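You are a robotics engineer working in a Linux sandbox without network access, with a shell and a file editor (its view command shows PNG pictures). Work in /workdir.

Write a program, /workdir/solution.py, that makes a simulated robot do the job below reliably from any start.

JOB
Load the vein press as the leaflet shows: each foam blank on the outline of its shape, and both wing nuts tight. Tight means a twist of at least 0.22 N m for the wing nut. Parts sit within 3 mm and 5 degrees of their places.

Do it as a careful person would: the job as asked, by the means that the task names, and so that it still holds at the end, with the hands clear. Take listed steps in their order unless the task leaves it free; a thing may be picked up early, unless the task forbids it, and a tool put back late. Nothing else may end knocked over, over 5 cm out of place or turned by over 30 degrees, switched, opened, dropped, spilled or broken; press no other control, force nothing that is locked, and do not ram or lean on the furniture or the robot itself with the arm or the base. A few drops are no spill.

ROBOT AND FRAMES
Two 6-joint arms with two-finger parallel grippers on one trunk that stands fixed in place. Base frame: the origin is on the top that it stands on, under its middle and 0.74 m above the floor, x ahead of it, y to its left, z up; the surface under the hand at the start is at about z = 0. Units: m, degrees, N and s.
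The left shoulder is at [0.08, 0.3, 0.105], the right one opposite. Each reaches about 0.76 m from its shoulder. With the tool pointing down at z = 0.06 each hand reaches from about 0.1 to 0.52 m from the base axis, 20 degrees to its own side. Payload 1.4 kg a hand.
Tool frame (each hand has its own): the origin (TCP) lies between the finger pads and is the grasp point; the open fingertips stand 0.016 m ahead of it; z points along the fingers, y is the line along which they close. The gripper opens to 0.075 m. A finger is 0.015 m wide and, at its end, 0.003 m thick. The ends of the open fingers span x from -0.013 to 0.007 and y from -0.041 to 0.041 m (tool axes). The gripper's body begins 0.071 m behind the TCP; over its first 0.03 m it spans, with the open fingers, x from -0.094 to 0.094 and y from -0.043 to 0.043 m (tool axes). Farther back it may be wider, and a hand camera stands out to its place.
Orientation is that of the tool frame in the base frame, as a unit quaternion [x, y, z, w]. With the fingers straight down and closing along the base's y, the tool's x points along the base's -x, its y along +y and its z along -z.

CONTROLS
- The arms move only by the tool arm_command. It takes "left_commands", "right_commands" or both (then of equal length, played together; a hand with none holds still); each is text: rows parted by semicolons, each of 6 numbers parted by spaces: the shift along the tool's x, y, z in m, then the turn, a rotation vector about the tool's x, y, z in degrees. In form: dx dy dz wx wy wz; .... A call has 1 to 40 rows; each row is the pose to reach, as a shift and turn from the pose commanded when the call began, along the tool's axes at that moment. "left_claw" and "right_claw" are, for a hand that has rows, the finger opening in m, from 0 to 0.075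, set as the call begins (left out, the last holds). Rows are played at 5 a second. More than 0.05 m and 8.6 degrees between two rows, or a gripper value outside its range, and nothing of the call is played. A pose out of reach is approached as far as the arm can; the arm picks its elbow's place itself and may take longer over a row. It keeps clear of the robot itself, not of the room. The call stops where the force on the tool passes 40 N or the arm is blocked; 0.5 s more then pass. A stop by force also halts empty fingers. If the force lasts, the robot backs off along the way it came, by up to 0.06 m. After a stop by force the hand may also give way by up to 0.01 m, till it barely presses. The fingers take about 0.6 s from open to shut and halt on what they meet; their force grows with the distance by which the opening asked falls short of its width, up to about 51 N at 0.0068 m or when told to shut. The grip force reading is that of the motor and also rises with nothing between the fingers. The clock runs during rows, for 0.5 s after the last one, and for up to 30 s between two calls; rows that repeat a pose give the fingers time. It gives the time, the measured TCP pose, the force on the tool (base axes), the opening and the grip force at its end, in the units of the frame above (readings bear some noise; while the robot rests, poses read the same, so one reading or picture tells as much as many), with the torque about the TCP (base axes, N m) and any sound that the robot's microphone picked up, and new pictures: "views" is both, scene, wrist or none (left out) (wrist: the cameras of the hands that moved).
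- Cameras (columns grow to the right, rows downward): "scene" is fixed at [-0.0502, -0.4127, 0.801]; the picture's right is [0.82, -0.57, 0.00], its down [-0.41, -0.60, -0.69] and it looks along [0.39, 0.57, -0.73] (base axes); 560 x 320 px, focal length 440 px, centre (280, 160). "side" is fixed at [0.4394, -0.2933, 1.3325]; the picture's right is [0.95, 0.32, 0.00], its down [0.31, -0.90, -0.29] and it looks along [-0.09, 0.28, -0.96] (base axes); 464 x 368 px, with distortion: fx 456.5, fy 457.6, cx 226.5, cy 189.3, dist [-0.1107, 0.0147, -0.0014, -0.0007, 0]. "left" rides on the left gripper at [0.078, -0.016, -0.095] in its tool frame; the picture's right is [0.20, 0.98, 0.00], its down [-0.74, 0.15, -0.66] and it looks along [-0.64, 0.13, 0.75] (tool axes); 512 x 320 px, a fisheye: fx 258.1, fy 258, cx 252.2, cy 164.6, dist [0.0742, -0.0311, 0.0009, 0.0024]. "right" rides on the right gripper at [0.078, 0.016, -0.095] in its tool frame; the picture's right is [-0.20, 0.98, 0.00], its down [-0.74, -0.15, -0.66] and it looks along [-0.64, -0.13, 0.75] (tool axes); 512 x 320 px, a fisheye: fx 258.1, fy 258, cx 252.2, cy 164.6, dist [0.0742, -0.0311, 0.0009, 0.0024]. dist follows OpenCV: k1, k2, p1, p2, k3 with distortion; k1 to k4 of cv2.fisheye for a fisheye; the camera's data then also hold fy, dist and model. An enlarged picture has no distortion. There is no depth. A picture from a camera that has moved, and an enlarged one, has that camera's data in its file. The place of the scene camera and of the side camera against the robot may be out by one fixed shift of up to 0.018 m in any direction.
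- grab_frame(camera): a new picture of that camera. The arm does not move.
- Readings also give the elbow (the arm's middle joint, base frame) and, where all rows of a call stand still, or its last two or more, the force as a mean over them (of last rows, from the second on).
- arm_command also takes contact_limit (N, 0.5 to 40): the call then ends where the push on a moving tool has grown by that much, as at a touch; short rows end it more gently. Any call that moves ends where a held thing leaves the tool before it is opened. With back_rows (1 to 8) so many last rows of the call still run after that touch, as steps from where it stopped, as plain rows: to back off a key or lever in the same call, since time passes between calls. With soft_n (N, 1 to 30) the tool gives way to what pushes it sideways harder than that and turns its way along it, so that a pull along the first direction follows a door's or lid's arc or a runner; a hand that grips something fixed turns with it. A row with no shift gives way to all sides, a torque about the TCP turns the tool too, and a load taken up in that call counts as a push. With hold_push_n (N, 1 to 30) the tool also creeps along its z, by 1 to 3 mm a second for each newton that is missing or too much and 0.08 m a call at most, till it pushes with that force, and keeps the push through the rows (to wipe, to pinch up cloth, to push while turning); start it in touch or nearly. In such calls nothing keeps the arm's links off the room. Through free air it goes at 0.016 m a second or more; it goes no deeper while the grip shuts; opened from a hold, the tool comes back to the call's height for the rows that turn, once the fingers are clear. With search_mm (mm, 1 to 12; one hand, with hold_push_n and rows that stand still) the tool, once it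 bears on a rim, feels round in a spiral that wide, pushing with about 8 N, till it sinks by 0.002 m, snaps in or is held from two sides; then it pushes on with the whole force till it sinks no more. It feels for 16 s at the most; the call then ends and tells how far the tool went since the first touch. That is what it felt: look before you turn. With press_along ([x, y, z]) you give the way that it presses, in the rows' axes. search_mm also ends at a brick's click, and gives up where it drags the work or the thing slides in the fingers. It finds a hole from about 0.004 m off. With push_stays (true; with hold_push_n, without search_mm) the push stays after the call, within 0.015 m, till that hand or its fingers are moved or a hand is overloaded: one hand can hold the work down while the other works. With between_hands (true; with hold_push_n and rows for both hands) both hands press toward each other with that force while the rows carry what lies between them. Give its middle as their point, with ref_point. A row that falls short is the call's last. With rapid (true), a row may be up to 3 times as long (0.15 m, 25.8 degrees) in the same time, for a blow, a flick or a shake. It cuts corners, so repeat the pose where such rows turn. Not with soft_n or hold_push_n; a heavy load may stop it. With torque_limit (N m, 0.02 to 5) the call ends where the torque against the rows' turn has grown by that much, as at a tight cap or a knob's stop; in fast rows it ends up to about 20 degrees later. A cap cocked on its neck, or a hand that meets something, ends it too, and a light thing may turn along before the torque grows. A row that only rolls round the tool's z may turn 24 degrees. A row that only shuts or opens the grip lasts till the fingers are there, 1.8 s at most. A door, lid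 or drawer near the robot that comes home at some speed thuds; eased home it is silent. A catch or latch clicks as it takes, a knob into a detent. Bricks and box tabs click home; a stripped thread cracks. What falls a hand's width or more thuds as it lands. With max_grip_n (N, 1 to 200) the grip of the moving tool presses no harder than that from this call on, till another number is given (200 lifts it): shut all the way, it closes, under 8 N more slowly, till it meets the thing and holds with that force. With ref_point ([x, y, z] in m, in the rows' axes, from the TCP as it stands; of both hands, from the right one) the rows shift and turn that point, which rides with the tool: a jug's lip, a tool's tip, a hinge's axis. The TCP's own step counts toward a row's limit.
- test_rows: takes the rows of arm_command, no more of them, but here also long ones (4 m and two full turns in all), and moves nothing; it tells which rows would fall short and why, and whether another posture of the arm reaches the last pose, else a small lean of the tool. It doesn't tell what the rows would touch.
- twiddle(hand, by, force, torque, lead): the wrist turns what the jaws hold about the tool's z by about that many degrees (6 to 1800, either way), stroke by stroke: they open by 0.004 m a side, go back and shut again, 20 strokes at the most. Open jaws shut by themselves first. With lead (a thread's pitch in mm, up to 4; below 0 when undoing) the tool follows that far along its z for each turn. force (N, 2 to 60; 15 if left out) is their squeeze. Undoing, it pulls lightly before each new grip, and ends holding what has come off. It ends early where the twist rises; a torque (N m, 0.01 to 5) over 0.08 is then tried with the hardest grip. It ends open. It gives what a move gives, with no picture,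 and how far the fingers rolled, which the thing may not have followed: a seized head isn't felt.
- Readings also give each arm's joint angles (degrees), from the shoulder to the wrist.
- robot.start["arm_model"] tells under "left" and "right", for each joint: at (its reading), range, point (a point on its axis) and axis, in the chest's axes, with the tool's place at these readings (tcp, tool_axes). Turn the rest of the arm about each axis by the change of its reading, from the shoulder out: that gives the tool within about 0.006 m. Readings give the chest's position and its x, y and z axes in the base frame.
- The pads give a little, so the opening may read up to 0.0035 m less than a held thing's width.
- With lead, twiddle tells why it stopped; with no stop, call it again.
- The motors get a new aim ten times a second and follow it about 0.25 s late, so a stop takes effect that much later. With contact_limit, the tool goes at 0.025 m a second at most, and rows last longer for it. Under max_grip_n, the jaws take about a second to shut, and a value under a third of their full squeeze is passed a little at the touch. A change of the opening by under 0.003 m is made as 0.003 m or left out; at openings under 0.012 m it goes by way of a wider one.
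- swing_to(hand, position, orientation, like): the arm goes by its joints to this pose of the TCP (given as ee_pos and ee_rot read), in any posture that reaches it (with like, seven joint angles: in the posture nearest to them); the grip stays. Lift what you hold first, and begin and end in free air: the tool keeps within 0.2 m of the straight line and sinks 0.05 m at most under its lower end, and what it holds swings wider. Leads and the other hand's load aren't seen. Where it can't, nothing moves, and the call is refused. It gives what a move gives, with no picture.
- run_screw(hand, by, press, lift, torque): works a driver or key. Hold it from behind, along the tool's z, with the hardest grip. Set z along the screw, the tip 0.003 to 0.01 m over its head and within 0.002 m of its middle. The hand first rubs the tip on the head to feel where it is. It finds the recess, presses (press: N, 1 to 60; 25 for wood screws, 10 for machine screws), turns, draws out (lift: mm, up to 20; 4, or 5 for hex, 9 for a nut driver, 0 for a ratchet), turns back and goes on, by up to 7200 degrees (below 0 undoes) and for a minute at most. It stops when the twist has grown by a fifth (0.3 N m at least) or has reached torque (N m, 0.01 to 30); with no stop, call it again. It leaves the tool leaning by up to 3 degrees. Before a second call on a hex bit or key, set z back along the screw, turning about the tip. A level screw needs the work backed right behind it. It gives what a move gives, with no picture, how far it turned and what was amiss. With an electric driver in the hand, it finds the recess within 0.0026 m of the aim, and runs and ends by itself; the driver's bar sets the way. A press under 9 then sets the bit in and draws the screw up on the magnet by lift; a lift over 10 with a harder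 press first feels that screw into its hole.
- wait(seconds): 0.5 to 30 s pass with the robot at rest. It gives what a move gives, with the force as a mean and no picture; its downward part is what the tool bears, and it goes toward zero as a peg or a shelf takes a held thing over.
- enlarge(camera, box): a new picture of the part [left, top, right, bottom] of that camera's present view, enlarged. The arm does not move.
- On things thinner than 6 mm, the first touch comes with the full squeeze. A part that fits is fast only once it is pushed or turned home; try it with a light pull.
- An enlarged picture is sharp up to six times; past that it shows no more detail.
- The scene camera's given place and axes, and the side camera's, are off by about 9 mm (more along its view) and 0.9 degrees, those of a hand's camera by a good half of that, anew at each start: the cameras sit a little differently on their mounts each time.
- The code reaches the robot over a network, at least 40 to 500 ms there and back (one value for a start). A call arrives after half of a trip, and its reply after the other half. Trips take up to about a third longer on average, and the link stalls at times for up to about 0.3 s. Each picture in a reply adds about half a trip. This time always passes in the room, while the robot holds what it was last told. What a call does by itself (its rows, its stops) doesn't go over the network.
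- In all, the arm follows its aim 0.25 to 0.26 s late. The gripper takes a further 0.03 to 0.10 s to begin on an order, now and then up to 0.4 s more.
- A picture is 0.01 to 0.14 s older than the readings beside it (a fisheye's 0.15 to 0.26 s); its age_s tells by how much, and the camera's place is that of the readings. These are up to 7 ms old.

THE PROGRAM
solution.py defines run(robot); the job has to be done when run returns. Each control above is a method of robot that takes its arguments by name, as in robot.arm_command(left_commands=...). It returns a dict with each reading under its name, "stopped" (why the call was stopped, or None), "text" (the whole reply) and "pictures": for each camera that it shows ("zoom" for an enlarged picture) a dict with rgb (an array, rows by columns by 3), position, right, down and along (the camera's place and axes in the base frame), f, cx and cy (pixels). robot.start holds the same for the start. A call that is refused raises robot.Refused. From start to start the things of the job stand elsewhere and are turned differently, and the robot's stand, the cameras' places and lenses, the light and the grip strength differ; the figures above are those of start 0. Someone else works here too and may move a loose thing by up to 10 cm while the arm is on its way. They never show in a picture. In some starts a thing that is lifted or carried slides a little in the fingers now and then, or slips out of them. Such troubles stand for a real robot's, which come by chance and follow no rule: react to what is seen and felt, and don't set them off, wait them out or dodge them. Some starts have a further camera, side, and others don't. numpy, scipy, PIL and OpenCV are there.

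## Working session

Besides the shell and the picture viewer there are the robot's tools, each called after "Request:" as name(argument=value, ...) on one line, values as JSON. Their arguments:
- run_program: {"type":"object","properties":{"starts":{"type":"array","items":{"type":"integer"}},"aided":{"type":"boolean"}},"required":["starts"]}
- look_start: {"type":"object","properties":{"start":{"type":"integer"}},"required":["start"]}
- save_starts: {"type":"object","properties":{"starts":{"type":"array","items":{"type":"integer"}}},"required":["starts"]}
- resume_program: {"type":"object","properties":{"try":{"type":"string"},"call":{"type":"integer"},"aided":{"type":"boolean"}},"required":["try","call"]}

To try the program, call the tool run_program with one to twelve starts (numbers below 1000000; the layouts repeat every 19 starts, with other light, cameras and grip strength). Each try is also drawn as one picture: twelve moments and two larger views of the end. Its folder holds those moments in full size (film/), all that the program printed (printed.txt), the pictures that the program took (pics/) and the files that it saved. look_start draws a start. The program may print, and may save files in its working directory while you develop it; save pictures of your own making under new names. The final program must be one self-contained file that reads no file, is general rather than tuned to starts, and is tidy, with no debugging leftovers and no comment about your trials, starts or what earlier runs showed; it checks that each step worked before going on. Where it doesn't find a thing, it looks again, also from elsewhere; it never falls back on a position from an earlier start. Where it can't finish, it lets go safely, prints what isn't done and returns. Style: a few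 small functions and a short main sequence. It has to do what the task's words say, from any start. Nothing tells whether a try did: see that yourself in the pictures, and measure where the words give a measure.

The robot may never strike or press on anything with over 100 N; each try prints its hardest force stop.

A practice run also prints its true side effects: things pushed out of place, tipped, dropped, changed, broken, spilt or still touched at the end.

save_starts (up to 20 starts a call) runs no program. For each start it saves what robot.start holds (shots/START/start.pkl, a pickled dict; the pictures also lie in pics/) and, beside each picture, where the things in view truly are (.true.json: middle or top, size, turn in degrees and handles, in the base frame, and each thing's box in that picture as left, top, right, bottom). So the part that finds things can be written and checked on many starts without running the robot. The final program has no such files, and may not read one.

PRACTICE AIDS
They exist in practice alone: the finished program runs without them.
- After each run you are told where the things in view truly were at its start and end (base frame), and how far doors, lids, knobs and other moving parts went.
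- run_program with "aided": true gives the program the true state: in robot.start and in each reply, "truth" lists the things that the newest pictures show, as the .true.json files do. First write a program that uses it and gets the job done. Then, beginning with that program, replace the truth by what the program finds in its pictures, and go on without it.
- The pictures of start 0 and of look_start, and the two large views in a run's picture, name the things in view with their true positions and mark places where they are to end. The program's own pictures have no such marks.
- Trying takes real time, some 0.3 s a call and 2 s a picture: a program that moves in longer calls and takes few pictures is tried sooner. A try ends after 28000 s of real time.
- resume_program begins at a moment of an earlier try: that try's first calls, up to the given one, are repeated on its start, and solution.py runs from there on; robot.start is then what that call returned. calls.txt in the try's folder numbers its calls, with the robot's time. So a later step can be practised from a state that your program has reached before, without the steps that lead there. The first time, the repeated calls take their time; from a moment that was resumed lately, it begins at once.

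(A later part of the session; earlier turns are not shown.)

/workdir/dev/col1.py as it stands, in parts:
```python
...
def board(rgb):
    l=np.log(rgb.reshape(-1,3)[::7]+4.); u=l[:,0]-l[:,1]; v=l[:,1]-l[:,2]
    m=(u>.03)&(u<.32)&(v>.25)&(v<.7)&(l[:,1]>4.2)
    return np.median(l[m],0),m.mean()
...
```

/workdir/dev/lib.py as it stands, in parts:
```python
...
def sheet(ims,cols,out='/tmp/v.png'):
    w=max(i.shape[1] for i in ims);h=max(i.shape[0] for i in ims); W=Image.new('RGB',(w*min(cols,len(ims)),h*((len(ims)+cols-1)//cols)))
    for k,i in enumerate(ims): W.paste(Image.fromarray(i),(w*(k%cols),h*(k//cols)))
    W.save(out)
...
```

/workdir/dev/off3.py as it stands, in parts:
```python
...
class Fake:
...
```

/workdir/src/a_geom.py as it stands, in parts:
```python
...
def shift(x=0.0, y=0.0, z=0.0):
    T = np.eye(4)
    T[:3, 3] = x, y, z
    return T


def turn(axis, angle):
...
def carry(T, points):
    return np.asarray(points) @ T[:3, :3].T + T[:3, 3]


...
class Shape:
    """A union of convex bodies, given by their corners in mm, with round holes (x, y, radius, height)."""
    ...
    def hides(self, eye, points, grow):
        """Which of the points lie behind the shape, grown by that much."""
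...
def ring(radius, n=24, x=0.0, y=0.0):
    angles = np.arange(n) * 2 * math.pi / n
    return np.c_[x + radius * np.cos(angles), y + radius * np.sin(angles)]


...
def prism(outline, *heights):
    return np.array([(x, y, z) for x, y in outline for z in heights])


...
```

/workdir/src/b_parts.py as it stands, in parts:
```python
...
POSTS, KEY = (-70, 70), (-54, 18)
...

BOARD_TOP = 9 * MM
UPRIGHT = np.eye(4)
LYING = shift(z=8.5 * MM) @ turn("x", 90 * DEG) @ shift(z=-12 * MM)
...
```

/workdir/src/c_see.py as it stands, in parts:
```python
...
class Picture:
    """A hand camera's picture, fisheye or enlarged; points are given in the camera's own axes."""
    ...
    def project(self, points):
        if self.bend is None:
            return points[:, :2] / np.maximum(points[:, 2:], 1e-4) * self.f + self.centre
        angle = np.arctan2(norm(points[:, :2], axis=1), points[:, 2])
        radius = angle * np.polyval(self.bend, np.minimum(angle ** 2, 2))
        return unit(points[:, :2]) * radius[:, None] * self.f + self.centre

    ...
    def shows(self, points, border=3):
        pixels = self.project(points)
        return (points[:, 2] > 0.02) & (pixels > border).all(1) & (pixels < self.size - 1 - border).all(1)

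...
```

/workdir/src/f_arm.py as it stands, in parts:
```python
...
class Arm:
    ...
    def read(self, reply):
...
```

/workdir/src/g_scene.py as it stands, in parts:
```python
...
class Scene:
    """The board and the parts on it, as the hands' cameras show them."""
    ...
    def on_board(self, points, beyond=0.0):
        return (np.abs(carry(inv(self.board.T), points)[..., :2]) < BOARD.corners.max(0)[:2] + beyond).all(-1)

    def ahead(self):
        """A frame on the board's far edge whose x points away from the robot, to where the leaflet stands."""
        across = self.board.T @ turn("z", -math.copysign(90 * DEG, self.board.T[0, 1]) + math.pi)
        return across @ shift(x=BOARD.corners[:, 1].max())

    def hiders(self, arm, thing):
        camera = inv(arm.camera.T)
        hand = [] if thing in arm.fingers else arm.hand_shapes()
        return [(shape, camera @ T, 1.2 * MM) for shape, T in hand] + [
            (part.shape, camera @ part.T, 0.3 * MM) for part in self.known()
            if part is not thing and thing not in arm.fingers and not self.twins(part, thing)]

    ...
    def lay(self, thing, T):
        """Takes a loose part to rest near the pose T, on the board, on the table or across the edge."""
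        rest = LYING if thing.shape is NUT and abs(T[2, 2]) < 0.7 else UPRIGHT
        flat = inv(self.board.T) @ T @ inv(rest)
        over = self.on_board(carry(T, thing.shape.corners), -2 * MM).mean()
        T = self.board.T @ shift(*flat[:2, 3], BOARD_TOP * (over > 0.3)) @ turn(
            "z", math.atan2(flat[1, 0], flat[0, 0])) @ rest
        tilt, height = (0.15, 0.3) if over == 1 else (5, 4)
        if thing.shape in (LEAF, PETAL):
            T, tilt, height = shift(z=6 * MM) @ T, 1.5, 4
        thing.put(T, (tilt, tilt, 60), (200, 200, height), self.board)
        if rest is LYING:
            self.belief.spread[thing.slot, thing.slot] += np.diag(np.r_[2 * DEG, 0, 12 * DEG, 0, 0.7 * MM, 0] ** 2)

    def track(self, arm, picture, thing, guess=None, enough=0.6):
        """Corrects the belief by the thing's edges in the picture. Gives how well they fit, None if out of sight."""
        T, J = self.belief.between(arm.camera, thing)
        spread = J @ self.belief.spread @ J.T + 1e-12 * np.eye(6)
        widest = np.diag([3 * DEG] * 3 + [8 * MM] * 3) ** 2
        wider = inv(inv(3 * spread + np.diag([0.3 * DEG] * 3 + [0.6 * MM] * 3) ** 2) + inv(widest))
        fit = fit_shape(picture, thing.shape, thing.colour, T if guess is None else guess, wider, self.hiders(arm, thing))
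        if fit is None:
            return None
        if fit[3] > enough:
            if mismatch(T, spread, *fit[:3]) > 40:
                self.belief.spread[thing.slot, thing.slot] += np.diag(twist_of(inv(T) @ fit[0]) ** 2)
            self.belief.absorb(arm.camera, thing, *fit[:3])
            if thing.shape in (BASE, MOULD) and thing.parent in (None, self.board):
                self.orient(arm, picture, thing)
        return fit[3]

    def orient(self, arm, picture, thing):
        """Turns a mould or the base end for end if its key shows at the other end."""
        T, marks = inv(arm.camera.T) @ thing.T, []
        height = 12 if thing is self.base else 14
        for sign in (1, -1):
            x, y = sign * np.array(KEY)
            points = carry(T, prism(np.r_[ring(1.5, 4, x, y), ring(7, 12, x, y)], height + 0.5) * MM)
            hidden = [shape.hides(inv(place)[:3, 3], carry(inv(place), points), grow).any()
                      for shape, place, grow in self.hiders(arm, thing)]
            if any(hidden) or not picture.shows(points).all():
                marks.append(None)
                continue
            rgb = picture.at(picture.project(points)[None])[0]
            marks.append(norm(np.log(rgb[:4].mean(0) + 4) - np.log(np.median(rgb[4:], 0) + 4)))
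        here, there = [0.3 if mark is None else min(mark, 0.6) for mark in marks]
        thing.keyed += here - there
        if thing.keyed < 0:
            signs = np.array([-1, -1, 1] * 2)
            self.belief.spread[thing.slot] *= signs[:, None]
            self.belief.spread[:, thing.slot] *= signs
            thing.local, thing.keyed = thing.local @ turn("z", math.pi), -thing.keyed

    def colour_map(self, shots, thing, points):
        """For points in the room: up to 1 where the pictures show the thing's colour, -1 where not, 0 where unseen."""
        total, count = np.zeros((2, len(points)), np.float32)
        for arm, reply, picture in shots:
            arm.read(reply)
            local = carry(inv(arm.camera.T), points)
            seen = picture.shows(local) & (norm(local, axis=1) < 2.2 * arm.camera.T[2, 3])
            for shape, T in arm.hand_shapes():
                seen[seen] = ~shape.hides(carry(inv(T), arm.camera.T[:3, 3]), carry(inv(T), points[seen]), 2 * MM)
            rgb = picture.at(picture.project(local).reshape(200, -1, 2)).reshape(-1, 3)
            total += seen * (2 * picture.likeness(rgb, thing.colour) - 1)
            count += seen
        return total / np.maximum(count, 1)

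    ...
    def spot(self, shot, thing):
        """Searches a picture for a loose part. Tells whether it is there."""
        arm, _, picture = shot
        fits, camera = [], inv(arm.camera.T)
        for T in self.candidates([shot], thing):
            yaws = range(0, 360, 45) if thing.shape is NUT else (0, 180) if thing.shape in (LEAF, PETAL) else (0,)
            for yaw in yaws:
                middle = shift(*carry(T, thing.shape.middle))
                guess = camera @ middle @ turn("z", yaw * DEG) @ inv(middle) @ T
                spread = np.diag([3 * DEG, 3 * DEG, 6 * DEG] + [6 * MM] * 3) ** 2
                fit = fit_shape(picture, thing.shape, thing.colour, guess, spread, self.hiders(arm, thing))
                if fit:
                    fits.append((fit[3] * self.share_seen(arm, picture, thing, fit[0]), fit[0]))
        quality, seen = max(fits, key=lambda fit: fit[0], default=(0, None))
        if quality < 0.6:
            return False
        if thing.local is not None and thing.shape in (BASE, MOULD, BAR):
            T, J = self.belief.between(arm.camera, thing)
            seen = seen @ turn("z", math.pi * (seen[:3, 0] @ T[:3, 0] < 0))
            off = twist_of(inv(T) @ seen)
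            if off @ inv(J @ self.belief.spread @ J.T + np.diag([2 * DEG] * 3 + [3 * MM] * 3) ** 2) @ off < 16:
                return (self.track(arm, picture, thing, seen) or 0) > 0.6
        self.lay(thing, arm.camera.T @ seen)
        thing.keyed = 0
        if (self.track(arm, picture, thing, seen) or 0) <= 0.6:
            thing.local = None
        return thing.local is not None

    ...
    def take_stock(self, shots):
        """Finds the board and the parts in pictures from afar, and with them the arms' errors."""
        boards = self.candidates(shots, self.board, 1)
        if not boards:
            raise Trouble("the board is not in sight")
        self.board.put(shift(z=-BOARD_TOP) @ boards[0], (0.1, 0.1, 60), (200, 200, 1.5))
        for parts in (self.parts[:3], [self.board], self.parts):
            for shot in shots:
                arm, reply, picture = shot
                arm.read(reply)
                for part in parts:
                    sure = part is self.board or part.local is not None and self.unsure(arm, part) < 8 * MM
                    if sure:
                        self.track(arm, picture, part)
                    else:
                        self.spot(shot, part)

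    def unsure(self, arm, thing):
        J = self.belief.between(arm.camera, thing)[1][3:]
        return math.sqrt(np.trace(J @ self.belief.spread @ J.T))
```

```bash
cd /workdir; cat dev/lib.py dev/off3.py solution.py dev/rig.py
```

```text
import glob,pickle
for _f in sorted(glob.glob('/workdir/src/[a-z]_*.py')): exec(compile(open(_f).read(),_f,'exec'))
np.set_printoptions(precision=2,suppress=True,linewidth=170)
from PIL import Image
def overlay(pic,items,scale=2,gamma=1):
    im=cv2.resize((255*(pic.rgb/255)**gamma).astype(np.uint8),None,fx=scale,fy=scale,interpolation=cv2.INTER_CUBIC)
    for shape,T,others in items:
        e,o=visible_edges(pic,shape,T,others)
        if len(e):
            for (x,y),k in zip((pic.project(carry(T,e[:,0]))+.5)*scale-.5,o): cv2.circle(im,(int(x*8),int(y*8)),7,(0,255,255) if k else (255,0,255),-1,cv2.LINE_AA,3)
    return im
def sheet(ims,cols,out='/tmp/v.png'):
    w=max(i.shape[1] for i in ims);h=max(i.shape[0] for i in ims); W=Image.new('RGB',(w*min(cols,len(ims)),h*((len(ims)+cols-1)//cols)))
    for k,i in enumerate(ims): W.paste(Image.fromarray(i),(w*(k%cols),h*(k//cols)))
    W.save(out)
def Tread(r,h):
    T=np.eye(4);T[:3,3]=r[h+'_ee_pos'];T[:3,:3]=Rotation.from_quat(r[h+'_ee_rot']).as_matrix();return T
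def Tcam(p):
    T=np.eye(4);T[:3,3]=p['position'];T[:3,:3]=Rotation.from_matrix(np.array([p['right'],p['down'],p['along']]).T).as_matrix();return T
from lib import *
import sys,time
class Fake:
    def __init__(s,st): s.start=st
def alltruth(log):
    th={}
    for n,kw,r in log:
        for t in r.get('truth',[]): th[(t['name'],tuple(t['centre']))]=t
    return list(th.values())
def compare(S,tr):
    o=[]
    for p in [S.board]+S.parts:
        if p.local is None: o.append(p.name+' MISSING'); continue
        c=carry(p.T,p.shape.middle); ts=[t for t in tr if p.name.split()[0] in t['name'] and 'leaflet' not in t['name'] and 'yaw' in t and (p.name!='press base' or 'base' in t['name'])]
        if not ts: continue
        t=min(ts,key=lambda t:norm(t['centre']-c)); d=(c-t['centre'])*1e3
        if p is S.board: d[2]+=4.5
        m=360 if p.shape in(BASE,MOULD,LEAF,PETAL) else 180
        y=(math.degrees(math.atan2(p.T[1,0],p.T[0,0]))-t['yaw']+m/2)%m-m/2
        o.append('%s %.0f %.0f %.0f'%(p.name[:5],*d)+('' if p.shape is WASHER else ' /%.0f'%y))
    return ', '.join(o)
if __name__=='__main__':
  for s in sys.argv[1:]:
    log=pickle.load(open(f'../runs/010_start{s}/log.pkl','rb')); t0=time.time(); S=Scene(Fake(log[0][2])); A={a.hand:a for a in S.arms}; shots=[]
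    for n,kw,r in log:
        if 'left_ee_pos' in r: last=r
        if n in('grab_frame','enlarge'):
            a=A[kw['camera']]; a.read(last); pic=Picture(list(r['pictures'].values())[0],a.wide.tan)
            if n=='grab_frame': a.wide=pic; shots.append((a,last,pic))
            elif a.opening>.01:
                pic.tan=a.wide.tan; q=[S.track(a,pic,f) for f in a.fingers]
                if min(q)<.9: print('fingers',q)
    S.take_stock(shots)
    print(s,'%.0fs'%(time.time()-t0),[np.degrees(a.errors[:6]) for a in S.arms],'\n   ',compare(S,alltruth(log)))
    ims=[]
    for a,r,pic in shots:
        a.read(r); ims.append(overlay(pic,[(p.shape,inv(a.camera.T)@p.T,S.hiders(a,p)) for p in S.known()+[S.board]],1))
    sheet(ims,3)
import sys; sys.path.insert(0,'/workdir/dev')
from rig import *
def run(robot):
    R=Rec(robot)
    try:
        A={h:Arm(R,h) for h in ('left','right')}
        for h,a in A.items():
            sg=a.C.sg
            T=tool([0.3,sg*0.33,0.2],0,-25)
            a.last=R.swing_to(hand=h,position=list(T[:3,3]),orientation=list(Rot.from_matrix(T[:3,:3]).as_quat())); a.T=T
        def dith(a,**kw): 
            q=a.C.ik(a.T)[0]; return a.path([a.C.fk(q+np.radians(x)*np.array([.5,1,-1,1,1,1])) for x in np.r_[1.4*np.linspace(1,.3,10)*(-1)**np.arange(10),0,0]],quiet=True,**kw)
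        for h,a in A.items():
            sg=a.C.sg; rng=np.random.default_rng(1); home=a.T
            for k,(tx,ty) in enumerate(((.32,.4),(.3,.2),(.32,0.),(.3,.3),(.33,.1)) if sg>0 else ((.32,-.2),(.3,0),(.32,.15),(.3,-.1))):
                best=None
                for i in range(3000):
                    d=rng.normal(size=3); d[2]=abs(d[2]); d/=np.linalg.norm(d)
                    if d[2]<.8: continue
                    T=lookat(h,np.array([tx,ty,0])+d*(.36 if k<3 else .28),[tx,ty,0],rng.normal(size=3)); q,e=a.C.ik(T)
                    m=min((q-a.C.rng[:,0]).min(),(a.C.rng[:,1]-q).min())
                    if e>0 or m<.12 or T[0,3]>.42 or T[2,3]<.17 or T[1,3]*sg<-.08: continue
                    if k in (1,3) and q[5]*sg<0 or k in(0,2) and q[5]*sg>0: continue
                    if best is None or d[2]>best[0]: best=(d[2],T,q)
                if best is None: print('none',h,k); continue
                print(h,k,best[0],best[1][:3,3],np.degrees(best[2]))
                a.jgo(best[1],claw=0.0,quiet=True); dith(a); R.grab_frame(camera=h)
                if k==1:
                    for w in (0.0,0.075,0.045):
                        a.path([a.T]*6,claw=w,quiet=True); R.enlarge(camera=h,box=[136,70,376,310])
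            a.jgo(home,quiet=True)
    finally: R.save()
import sys, time, pickle, numpy as np
from scipy.spatial.transform import Rotation as Rot
from kin import *
np.set_printoptions(precision=2,suppress=True,linewidth=170)
def Tof(r,h):
    T=np.eye(4);T[:3,3]=r[h+'_ee_pos'];T[:3,:3]=Rot.from_quat(r[h+'_ee_rot']).as_matrix();return T
class Rec:
    """records every call"""
    def __init__(s,robot):
        s.r=robot;s.start=robot.start;s.Refused=robot.Refused;s.log=[('start',{},robot.start)]
    def __getattr__(s,n):
        def f(**kw):
            o=getattr(s.r,n)(**kw); s.log.append((n,kw,o)); return o
        return f
    def save(s):
        pickle.dump(s.log,open('log.pkl','wb'))
class Arm:
    def __init__(s,robot,h,C=None):
        s.robot,s.h=robot,h
        s.T=Tof(robot.start,h); s.C=C or Chain(robot.start,h); s.last=robot.start
    def go(s,T,step=0.035,hold=2,astep=8,quiet=False,**kw):
        D=np.linalg.inv(s.T)@T
        d=D[:3,3]; w=Rot.from_matrix(D[:3,:3]).as_rotvec(degrees=True)
        n=int(max(1,np.ceil(np.linalg.norm(d)/step),np.ceil(np.linalg.norm(w)/astep)))
        rows=[np.r_[d,w]*min(1,(i+1)/n) for i in range(n+hold)]
        txt=';'.join(' '.join('%.5f'%v for v in r) for r in rows)
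        if 'claw' in kw: kw[s.h+'_claw']=kw.pop('claw')
        r=s.robot.arm_command(**{s.h+'_commands':txt},**kw)
        s.T=T; s.last=r
        M=Tof(r,s.h)
        if not quiet: print(s.h,'t',r['t'],'err',(M[:3,3]-T[:3,3])*1e3,Rot.from_matrix(M[:3,:3]@T[:3,:3].T).as_rotvec(degrees=True),r['stopped'],r[s.h+'_joint angles'],r[s.h+'_ft_force'],r[s.h+'_grip_width'],[k+v for k,v in r.items() if 'reach' in k])
        return r
    def ok(s,T,m=4):
        q,e=s.C.ik(T); return e<1e-4 and (q>s.C.rng[:,0]+np.radians(m)).all() and (q<s.C.rng[:,1]-np.radians(m)).all()
    def qcmd(s): 
        return s.C.ik(s.T,np.radians(s.last[s.h+'_joint angles'])[IDX])[0]
    def qread(s):
        return s.C.ik(Tof(s.last,s.h),np.radians(s.last[s.h+'_joint angles'])[IDX])[0]
    def path(s,Ts,quiet=False,**kw):
        rows=[]
        for T in Ts:
            D=np.linalg.inv(s.T)@T; rows.append(np.r_[D[:3,3],Rot.from_matrix(D[:3,:3]).as_rotvec(degrees=True)])
        txt=';'.join(' '.join('%.6f'%v for v in r) for r in rows)
        if 'claw' in kw: kw[s.h+'_claw']=kw.pop('claw')
        r=s.robot.arm_command(**{s.h+'_commands':txt},**kw)
        s.T=Ts[-1]; s.last=r; M=Tof(r,s.h); T=s.T
        if not quiet: print(s.h,'t',r['t'],'err',(M[:3,3]-T[:3,3])*1e3,Rot.from_matrix(M[:3,:3]@T[:3,:3].T).as_rotvec(degrees=True),r['stopped'],r[s.h+'_joint angles'],r[s.h+'_ft_force'],r[s.h+'_grip_width'],[k+v for k,v in r.items() if 'reach' in k])
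        return r
    def jgo(s,T,hold=2,**kw):
        q0=s.qcmd(); q1,e=s.C.ik(T)
        assert s.ok(T,1),(np.degrees(q1),e)
        n=int(np.ceil(np.abs(q1-q0).sum()/np.radians(8)))+1
        Ts=[s.C.fk(q0+(q1-q0)*min(1,(i+1)/n)) for i in range(n+hold)]
        while len(Ts)>40: s.path(Ts[:30],quiet=True); Ts=Ts[30:]
        return s.path(Ts,**kw)
def lookat(h,eye,target,up):
    """tool pose whose camera stands at eye and sees target a bit above the picture's middle"""
    sg=1 if h=='left' else -1
    a=np.array([-.42,.10*sg,.9]);a/=np.linalg.norm(a)
    d=np.array(target,float)-eye; d/=np.linalg.norm(d)
    R=Rot.align_vectors([d,up],[a,[1,0,0]],weights=[np.inf,1])[0].as_matrix()
    T=np.eye(4);T[:3,:3]=R;T[:3,3]=eye-R@[.078,-.016*sg,-.095];return T
def bestlook(a,eye,target):
    best=None
    for k in range(300):
        up=np.random.default_rng(k).normal(size=3); T=lookat(a.h,np.array(eye,float),target,up); q,e=a.C.ik(T)
        m=min((q-a.C.rng[:,0]).min(),(a.C.rng[:,1]-q).min())
        if e==0 and (best is None or m>best[0]): best=(m,T,q)
    print('look',np.degrees(best[0]),best[1][:3,3],np.degrees(best[2])); return best[1]
from vis import View,ap,inv
def zoom(R,a,P,rad,off=(0,0)):
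    v=View(R.grab_frame(camera=a.h)['pictures'][a.h]); Pc=ap(inv(v.T),np.array([P])); u=v.project(Pc)[0]+off; d=rad*258/np.linalg.norm(Pc)
    return R.enlarge(camera=a.h,box=[max(0,u[0]-d),max(0,u[1]-d),min(512,u[0]+d),min(320,u[1]+d)])
```

```bash
cd /workdir; ls start0/pics shots/0 shots/0/pics; cat start0/pics/000_scene.json; cat shots/0/pics/000_scene.true.json | head -c 3000
```

```text
shots/0:
pics
start.pkl

shots/0/pics:
000_left.json
000_left.png
000_left.true.json
000_right.json
000_right.png
000_right.true.json
000_scene.json
000_scene.png
000_scene.true.json
000_side.json
000_side.png
000_side.true.json

start0/pics:
000_left.json
000_left.png
000_right.json
000_right.png
000_scene.json
000_scene.png
000_side.json
000_side.png
{"position": [-0.0502, -0.4127, 0.801], "right": [0.824, -0.5665, 0.0], "down": [-0.4117, -0.5988, -0.687], "along": [0.3892, 0.5661, -0.7267], "f": 439.6, "cx": 280.0, "cy": 160.0, "age_s": 0.103}{"time_s": 0.0, "things": [{"name": "press base", "centre": [0.33, 0.1, 0.056], "size": [0.19, 0.08, 0.094], "yaw": -90.0, "tilt": 0, "foot_top_z": [0.009, 0.103], "box": [263, 145, 340, 228]}, {"name": "teal mould", "centre": [0.355, 0.315, 0.016], "size": [0.17, 0.056, 0.014], "yaw": -90.0, "tilt": 0, "foot_top_z": [0.009, 0.023], "box": [233, 110, 286, 159]}, {"name": "foam leaf blank", "centre": [0.363, -0.071, 0.019], "size": [0.088, 0.044, 0.003], "yaw": -90.0, "tilt": 0, "foot_top_z": [0.017, 0.02], "box": [346, 219, 377, 249]}, {"name": "cream mould", "centre": [0.45, 0.315, 0.016], "size": [0.17, 0.056, 0.014], "yaw": -90.0, "tilt": 0, "foot_top_z": [0.009, 0.023], "box": [263, 97, 317, 143]}, {"name": "foam petal blank", "centre": [0.275, -0.07, 0.019], "size": [0.088, 0.048, 0.003], "yaw": -90.0, "tilt": 0, "foot_top_z": [0.017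, 0.02], "box": [314, 239, 346, 273]}, {"name": "blue mould", "centre": [0.216, 0.399, 0.016], "size": [0.17, 0.056, 0.014], "yaw": 117.0, "tilt": 0, "foot_top_z": [0.009, 0.023], "box": [176, 120, 229, 156]}, {"name": "clamp bar", "centre": [0.455, 0.1, 0.016], "size": [0.17, 0.032, 0.014], "yaw": -90.0, "tilt": 0, "foot_top_z": [0.009, 0.023], "box": [315, 142, 372, 194]}, {"name": "thick washer", "centre": [0.418, -0.064, 0.014], "size": [0.022, 0.022, 0.009], "yaw": -152.0, "tilt": 0, "foot_top_z": [0.009, 0.018], "box": [373, 216, 384, 226]}, {"name": "thick washer", "centre": [0.43, -0.016, 0.014], "size": [0.022, 0.022, 0.009], "yaw": -139.0, "tilt": 0, "foot_top_z": [0.009, 0.018], "box": [362, 199, 373, 209]}, {"name": "wing nut", "centre": [0.351, -0.188, 0.018], "size": [0.043, 0.017, 0.024], "yaw": 83.0, "tilt": 90, "foot_top_z": [0.009, 0.026]}, {"name": "wing nut", "centre": [0.192, 0.04, 0.008], "size": [0.043, 0.017, 0.024], "yaw": 115.0, "tilt": 90, "foot_top_z": [-0.006, 0.023], "box": [256, 233, 274, 247]}, {"name": "red plug", "centre": [0.376, -0.409, 0.007], "size": [0.014, 0.014, 0.048], "yaw": -90.0, "tilt": 90, "foot_top_z": [0.0, 0.014]}, {"name": "red plug", "centre": [0.376, -0.481, 0.007], "size": [0.014, 0.014, 0.048], "yaw": -90.0, "tilt": 90, "foot_top_z": [0.0, 0.014]}, {"name": "press work board", "centre": [0.35, 0.1, 0.009], "size": [0.64, 0.3, 0.017], "yaw": -90.0, "tilt": 0, "foot_top_z": [0.0, 0.017], "box": [194, 95, 445, 320]}, {"name": "red lead", "centre": [0.267, -0.445, 0.003], "corners": [[0.218, -0.4, 0.002], [0.222, -0.492, 0.002], [0.354, -0.481, 0.007], [0.354, -0.409, 0.007]], "top_z": 0.007}, {"name": "vein press leaflet", "centre": [0.605, 0.137, 0.133], "size": [0.42, 0.193, 0.265], "yaw": -90.0, "tilt": 0, "foot_top_z":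 [0.0, 0.265], "box": [300, 3, 493, 207]}]}
```

View /workdir/start0/pics/000_scene.png

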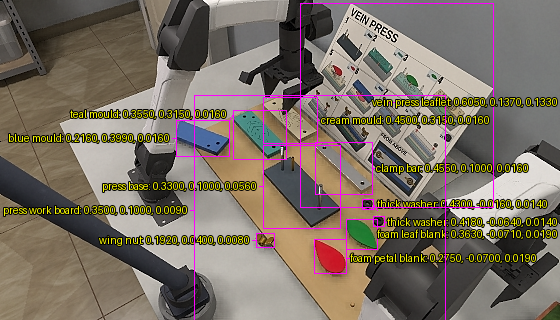

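```bash
cd /workdir; python3 - <<'E'
import re
s=open('src/g_scene.py').read()
s=s.replace('''        flat = inv(self.board.T) @ T @ inv(rest)
        over = self.on_board(carry(T, thing.shape.corners), -2 * MM).mean()
        T = self.board.T @ shift(*flat[:2, 3], BOARD_TOP * (over > 0.3)) @ turn(
            "z", math.atan2(flat[1, 0], flat[0, 0])) @ rest
''','''        flat = T @ inv(rest)
        over = self.on_board(carry(T, thing.shape.corners), -2 * MM).mean()
        T = shift(*flat[:2, 3], BOARD_TOP * (over > 0.3)) @ turn("z", math.atan2(flat[1, 0], flat[0, 0])) @ rest
''')
s=s.replace("thing.put(T, (tilt, tilt, 60), (200, 200, height), self.board)","thing.put(T, (tilt, tilt, 30), (100, 100, height))")
s=s.replace("thing.parent in (None, self.board)","thing.parent is None")
s=s.replace("(0.1, 0.1, 60), (200, 200, 1.5))","(0.1, 0.1, 6), (40, 40, 0.3))")
open('src/g_scene.py','w').write(s)
E
cd dev; python3 off3.py 0 3 13 21
```

```text
0 18s [array([-0.7 ,  0.31, -0.27,  0.84,  0.73, -1.48]), array([ 1.58,  1.  , -1.45, -0.45,  2.69,  0.32])] 
    board 2 4 -0 /1, press 2 6 1 /1, teal  -1 7 -1 /1, blue  -2 5 1 /1, cream 1 8 4 /0, clamp 2 7 -0 /1, leaf  6 7 -1 /1, petal 4 4 -1 /1, washe 3 7 -1, washe 4 6 -1, wing  2 3 -0 /2, wing  6 5 -0 /-1
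3 19s [array([-1.9 , -0.55,  1.16,  3.11,  0.29, -1.36]), array([ 0.59,  0.33, -0.3 , -0.19, -2.  , -0.57])] 
    board -7 8 -0 /2, press -7 8 1 /2, teal  -14 12 -4 /2, blue  -16 9 -3 /2, cream -9 16 -6 /2, clamp -7 12 -0 /2, leaf  0 10 -1 /2, petal -2 6 -2 /2, washe -1 11 -1, washe -3 11 -1, wing  2 8 -1 /2, wing  -3 4 -2 /3
13 19s [array([-2.02,  0.5 , -0.36, -0.18,  0.3 ,  1.19]), array([ 1.13,  0.34, -0.56, -3.47,  0.47, -1.19])] 
    board 13 7 0 /1, press 15 7 1 /1, teal  10 9 -0 /1, blue  12 4 -3 /1, cream 13 15 2 /1, clamp bar MISSING, leaf  19 5 -4 /1, petal 17 2 -6 /1, washe 14 8 -1, washe 16 8 -1, wing  20 -1 -5 /1, wing  16 1 -6 /1
21 19s [array([ 1.18, -0.48, -0.1 , -3.95,  0.29,  3.25]), array([-0.93,  0.07, -0.35, -0.96,  1.73, -2.84])] 
    board 18 -8 -0 /-1, press 19 -8 1 /-1, teal  24 -4 -0 /-1, blue  23 -2 1 /-1, cream 24 -6 -0 /-1, clamp 86 124 -5 /-1, leaf  17 -8 -1 /-1, petal 15 -7 -2 /-1, washe 17 -11 -1, washer MISSING, wing  11 -8 -1 /-0, wing  11 -9 -0 /-3
```

View /tmp/v.png

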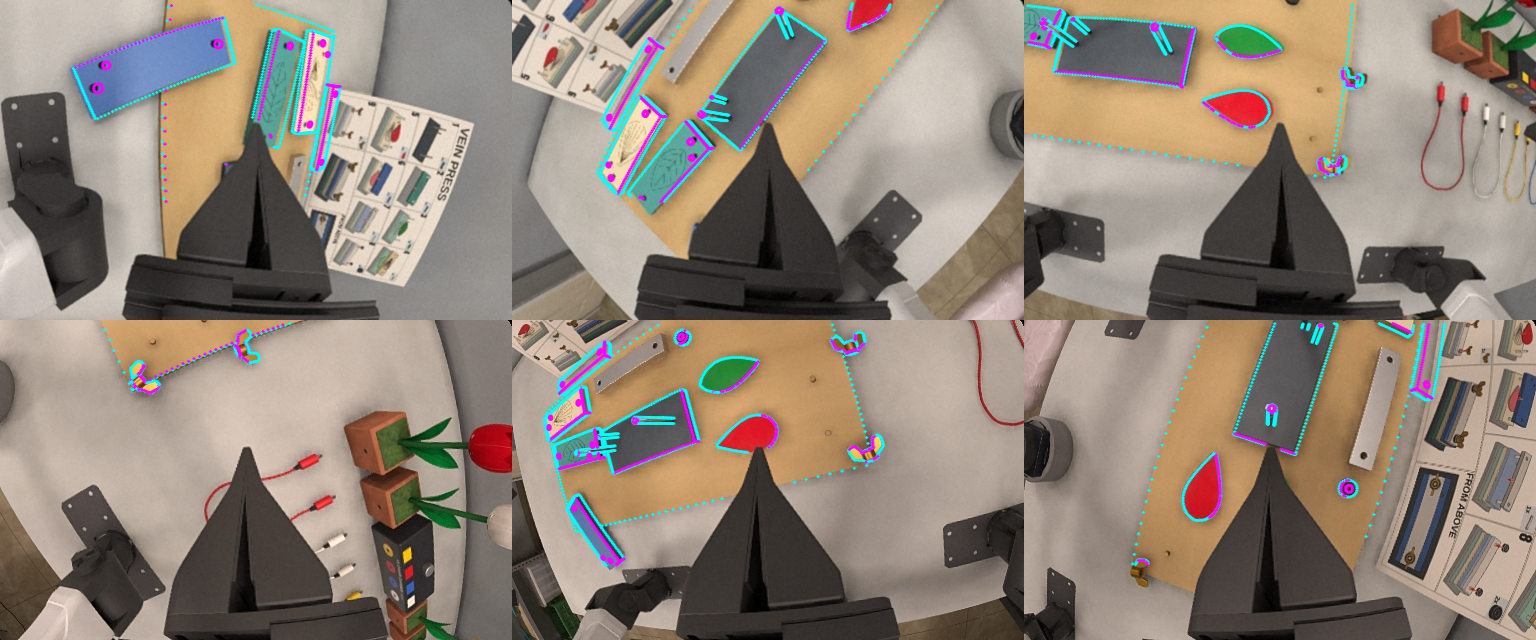

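```bash
cd /workdir; python3 - <<'E'
s=open('src/g_scene.py').read()
a=s.index('    def orient(self'); b=s.index('    def colour_map')
s=s[:a]+'''    def mark(self, arm, picture, thing, T, x, y):
        """How much a spot on a slab's top differs from what lies round it; None if it is out of sight."""
        points = carry(T, prism(np.r_[ring(1.5, 4, x, y), ring(7.5, 12, x, y)], 12.5 if thing is self.base else 14.5) * MM)
        if not picture.shows(points).all() or any(shape.hides(inv(place)[:3, 3], carry(inv(place), points), grow).any()
                                                  for shape, place, grow in self.hiders(arm, thing)):
            return None
        rgb = picture.at(picture.project(points)[None])[0]
        return norm(np.log(rgb[:4].mean(0) + 4) - np.log(np.median(rgb[4:], 0) + 4))

    def orient(self, arm, picture, thing):
        """Turns a mould or the base end for end if its key shows at the other end."""
        marks = [self.mark(arm, picture, thing, inv(arm.camera.T) @ thing.T, *sign * np.array(KEY)) for sign in (1, -1)]
        here, there = [0.3 if mark is None else min(mark, 0.6) for mark in marks]
        thing.keyed += here - there
        if thing.keyed < 0:
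            signs = np.array([-1, -1, 1] * 2)
            self.belief.spread[thing.slot] *= signs[:, None]
            self.belief.spread[:, thing.slot] *= signs
            thing.local, thing.keyed = thing.local @ turn("z", math.pi), -thing.keyed

'''+s[b:]
s=s.replace('''                if fit:
                    fits.append''','''                if fit and (thing is not self.bar or all(
                        (self.mark(arm, picture, thing, fit[0], x, 0) or 0) > 0.25 for x in POSTS)):
                    fits.append''')
s=s.replace('''        for parts in (self.parts[:3], [self.board], self.parts):
            for shot in shots:
                arm, reply, picture = shot
                arm.read(reply)
                for part in parts:
                    sure = part is self.board or part.local is not None and self.unsure(arm, part) < 8 * MM
                    if sure:
                        self.track(arm, picture, part)
                    else:
                        self.spot(shot, part)
''','''        for parts in ([self.base], [self.board], self.parts[1:]):
            for shot in shots:
                self.review(shot, parts)

    def review(self, shot, parts):
        arm, reply, picture = shot
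        arm.read(reply)
        for part in parts:
            if part is self.board or part.local is not None and self.unsure(arm, part) < 10 * MM:
                self.track(arm, picture, part)
            else:
                self.spot(shot, part)
''')
open('src/g_scene.py','w').write(s)

s=open('src/b_parts.py').read()
s=s.replace('''BOARD_TOP = 9 * MM
''','''TABLE = Shape(box((-900, 900), (-900, 900), (-200, 0)))
BACKDROP = Shape([(x, y, z) for x, z in ((4, 0), (135, 280), (300, 280), (300, 0)) for y in (-400, 400)],
                 *[box((-60, 300), (side * 460, side * 900), (0, 270)) for side in (1, -1)])
UNSEEN = Shape(box((0, 900), (-900, 900), (0, 125)), box((440, 900), (-900, 900), (0, 280)))
MAST = Shape(box((-120, 50), (-50, 50), (0, 900)))

BOARD_TOP = 9 * MM
''')
open('src/b_parts.py','w').write(s)
E
cd dev; python3 off3.py 0 3 13 21 7 9; python3 - <<'E'
import json,glob
for s in range(19):
    th={}
    for f in glob.glob(f'/workdir/shots/{s}/pics/*.true.json'):
        for t in json.load(open(f))['things']: th[(t['name'],tuple(t['centre']))]=t
    th=list(th.values()); b=[t for t in th if 'board' in t['name']][0]['centre']
    print(s,b[:2],'nut',[(t['centre'],t['yaw']) for t in th if 'nut' in t['name']],'w',[t['centre'] for t in th if 'washer' in t['name']], 'pot',[t['centre'][:2] for t in th if 'pot' in t['name'] or 'tulip' in t['name']][:1])
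E
```

```text
0 15s [array([-0.81,  1.  , -0.93,  1.25,  0.69, -1.48]), array([ 1.46,  0.93, -1.46, -0.34,  2.64,  0.03])] 
    board 2 3 0 /1, press 2 5 0 /1, teal  -1 7 -0 /1, blue  -3 8 -2 /1, cream 4 9 -2 /1, clamp 3 6 0 /1, leaf  7 6 -0 /1, petal 5 4 1 /1, washe 5 6 -0, washe 4 7 -1, wing  2 2 1 /3, wing  8 4 -0 /-1
3 17s [array([-2.03, -0.31,  0.94,  3.16,  0.21, -1.76]), array([ 0.55,  0.5 , -0.58, -0.02, -2.02, -0.38])] 
    board -7 7 -0 /2, press -7 8 0 /1, teal  -13 12 -0 /1, blue  -14 8 1 /1, cream -8 15 -3 /2, clamp -6 13 -0 /2, leaf  0 10 -1 /2, petal -2 7 -1 /1, washe -1 11 -0, washe -3 11 -0, wing  2 9 -1 /2, wing  -3 5 -1 /3
13 18s [array([-1.83,  0.46, -0.06, -0.37,  0.33,  1.06]), array([ 1.29,  0.18, -0.14, -3.58,  0.64, -0.72])] 
    board 12 6 0 /1, press 14 4 0 /1, teal  11 8 -0 /1, blue  12 6 -1 /0, cream 14 14 2 /0, clamp bar MISSING, leaf  19 7 -3 /1, petal 16 4 -4 /1, washe 14 8 -1, washe 16 8 -1, wing  18 2 -4 /1, wing  15 3 -3 /1
21 19s [array([ 1.26, -0.01, -0.76, -3.27,  0.16,  3.31]), array([-0.66,  0.72, -1.03, -0.4 ,  1.92, -2.3 ])] 
    board 17 -8 -0 /-1, press 18 -8 -0 /-1, teal  21 -7 -0 /-1, blue  21 -4 2 /-1, cream 21 -9 -0 /-1, clamp 24 -9 -21 /-1, leaf  14 -7 -1 /-1, petal 13 -6 -3 /-2, washe 12 -12 -0, washer MISSING, wing  8 -7 -1 /-1, wing  9 -9 -2 /-3
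7 18s [array([-1.85,  0.31,  0.71,  2.92,  1.36,  3.54]), array([ 0.11,  0.04, -0.11, -0.01, -2.1 , -0.67])] 
    board -5 7 0 /1, press -5 5 0 /2, teal  -10 10 -0 /1, blue  -6 5 -1 /2, cream -8 12 4 /1, clamp -4 10 -4 /1, leaf  2 8 -1 /2, petal -0 5 -1 /1, washe -1 10 -0, washe -2 11 -1, wing  5 8 -1 /0, wing  5 8 -1 /0
fingers [np.float64(0.8737586038288576), np.float64(0.9679511996614499)]
9 17s [array([ 0.68,  0.99, -1.06,  0.72, -0.9 , -5.39]), array([ 0.69,  1.12, -1.41,  2.69,  4.19, -2.26])] 
    board -1 -4 0 /-1, press -2 -4 0 /-1, teal  4 -1 -0 /-1, blue  1 -1 2 /-1, cream 6 -2 3 /-2, clamp 1 -5 0 /-1, leaf  -1 -4 -2 /-1, petal -3 -4 -1 /-1, washe -0 -5 -1, washer MISSING, wing  -4 -7 -1 /-1, wing  -6 -4 -1 /-3
0 [0.35, 0.1] nut [([0.351, -0.188, 0.018], 83.0), ([0.192, 0.04, 0.008], 115.0)] w [[0.418, -0.064, 0.014], [0.43, -0.016, 0.014]] pot []
1 [0.35, 0.1] nut [([0.438, -0.212, 0.018], -106.0), ([0.209, -0.064, 0.018], -64.0)] w [[0.462, -0.068, 0.014], [0.397, 0.154, 0.014]] pot []
2 [0.35, 0.2] nut [([0.219, -0.115, 0.018], 102.0), ([0.353, -0.132, 0.008], 92.0)] w [[0.45, 0.086, 0.014], [0.45, -0.015, 0.014]] pot []
3 [0.3, 0.15] nut [([0.139, -0.014, 0.008], 13.0), ([0.313, -0.132, 0.018], 171.0)] w [[0.38, -0.027, 0.014], [0.364, 0.035, 0.014]] pot []
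4 [0.35, 0.2] nut [([0.439, -0.091, 0.018], -150.0), ([0.207, 0.174, 0.018], -135.0)] w [[0.475, 0.066, 0.014], [0.45, -0.015, 0.014]] pot []
5 [0.35, 0.1] nut [([0.433, -0.227, 0.008], 137.0), ([0.191, -0.121, 0.008], 53.0)] w [[0.411, 0.032, 0.014], [0.471, -0.026, 0.014]] pot []
6 [0.3, 0.2] nut [([0.154, 0.123, 0.018], 40.0), ([0.163, 0.189, 0.018], 88.0)] w [[0.42, 0.26, 0.014], [0.424, 0.158, 0.014]] pot []
7 [0.3, 0.15] nut [([0.389, -0.188, 0.012], 180.0), ([0.373, -0.123, 0.018], 156.0)] w [[0.428, 0.106, 0.014], [0.4, 0.035, 0.014]] pot []
8 [0.3, 0.2] nut [([0.399, -0.091, 0.018], 109.0), ([0.317, -0.083, 0.018], 120.0)] w [[0.356, 0.121, 0.014], [0.351, 0.166, 0.014]] pot []
9 [0.35, 0.1] nut [([0.189, -0.176, 0.008], 15.0), ([0.435, -0.178, 0.018], 145.0)] w [[0.402, 0.054, 0.014], [0.477, -0.088, 0.014]] pot []
10 [0.35, 0.1] nut [([0.471, -0.19, 0.018], -147.0), ([0.225, 0.035, 0.018], 170.0)] w [[0.447, -0.025, 0.014], [0.453, -0.102, 0.014]] pot []
11 [0.35, 0.1] nut [([0.454, -0.174, 0.018], 33.0), ([0.248, 0.005, 0.018], -173.0)] w [[0.423, -0.02, 0.014], [0.406, 0.057, 0.014]] pot []
12 [0.35, 0.25] nut [([0.187, -0.049, 0.008], -30.0), ([0.256, -0.037, 0.017], 109.0)] w [[0.414, 0.124, 0.014], [0.452, 0.128, 0.014]] pot []
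13 [0.35, 0.0] nut [([0.283, -0.302, 0.018], 86.0), ([0.201, -0.148, 0.018], -42.0)] w [[0.467, -0.124, 0.014], [0.41, 0.053, 0.014]] pot []
14 [0.35, 0.1] nut [([0.238, -0.228, 0.008], 93.0), ([0.247, 0.035, 0.018], 172.0)] w [[0.398, 0.116, 0.014], [0.424, -0.062, 0.014]] pot []
15 [0.35, 0.2] nut [([0.247, 0.235, 0.018], -92.0), ([0.238, -0.049, 0.018], -27.0)] w [[0.45, 0.045, 0.014], [0.45, -0.015, 0.014]] pot []
16 [0.35, 0.2] nut [([0.206, 0.063, 0.018], 62.0), ([0.42, -0.104, 0.018], -37.0)] w [[0.432, 0.03, 0.014], [0.45, -0.015, 0.014]] pot []
17 [0.35, 0.1] nut [([0.395, -0.169, 0.018], -179.0), ([0.486, -0.153, 0.018], 130.0)] w [[0.417, -0.089, 0.014], [0.409, 0.089, 0.014]] pot []
18 [0.35, 0.1] nut [([0.328, -0.204, 0.018], 159.0), ([0.189, 0.072, 0.008], -9.0)] w [[0.4, 0.036, 0.014], [0.428, -0.099, 0.014]] pot []
```

```bash
cd /workdir/dev; cat > pegs.py <<'E'
from off3 import *
ims=[]
for s in (21,0,13,3,9,12):
    log=pickle.load(open(f'../runs/010_start{s}/log.pkl','rb')); S=Scene(Fake(log[0][2])); A={a.hand:a for a in S.arms}; shots=[]
    for n,kw,r in log:
        if 'left_ee_pos' in r: last=r
        if n=='grab_frame':
            a=A[kw['camera']]; a.read(last); pic=Picture(list(r['pictures'].values())[0],a.wide.tan); shots.append((a,last,pic))
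    S.parts=[S.base,S.teal,S.blue]
    S.take_stock(shots)
    for a,r,pic in shots[4:5]:
        a.read(r)
        x,y=np.meshgrid(np.arange(-.32,.02,.001),np.arange(.0,-.36,-.001),indexing='ij')
        P=carry(inv(a.camera.T)@S.ahead(),np.c_[x.ravel(),y.ravel(),np.full(x.size,.009)])
        ims.append(pic.at(pic.project(P).reshape(*x.shape,2)).astype(np.uint8)[::-1].copy())
sheet(ims,3)
E
python3 pegs.py
```

```text
(no output)
```

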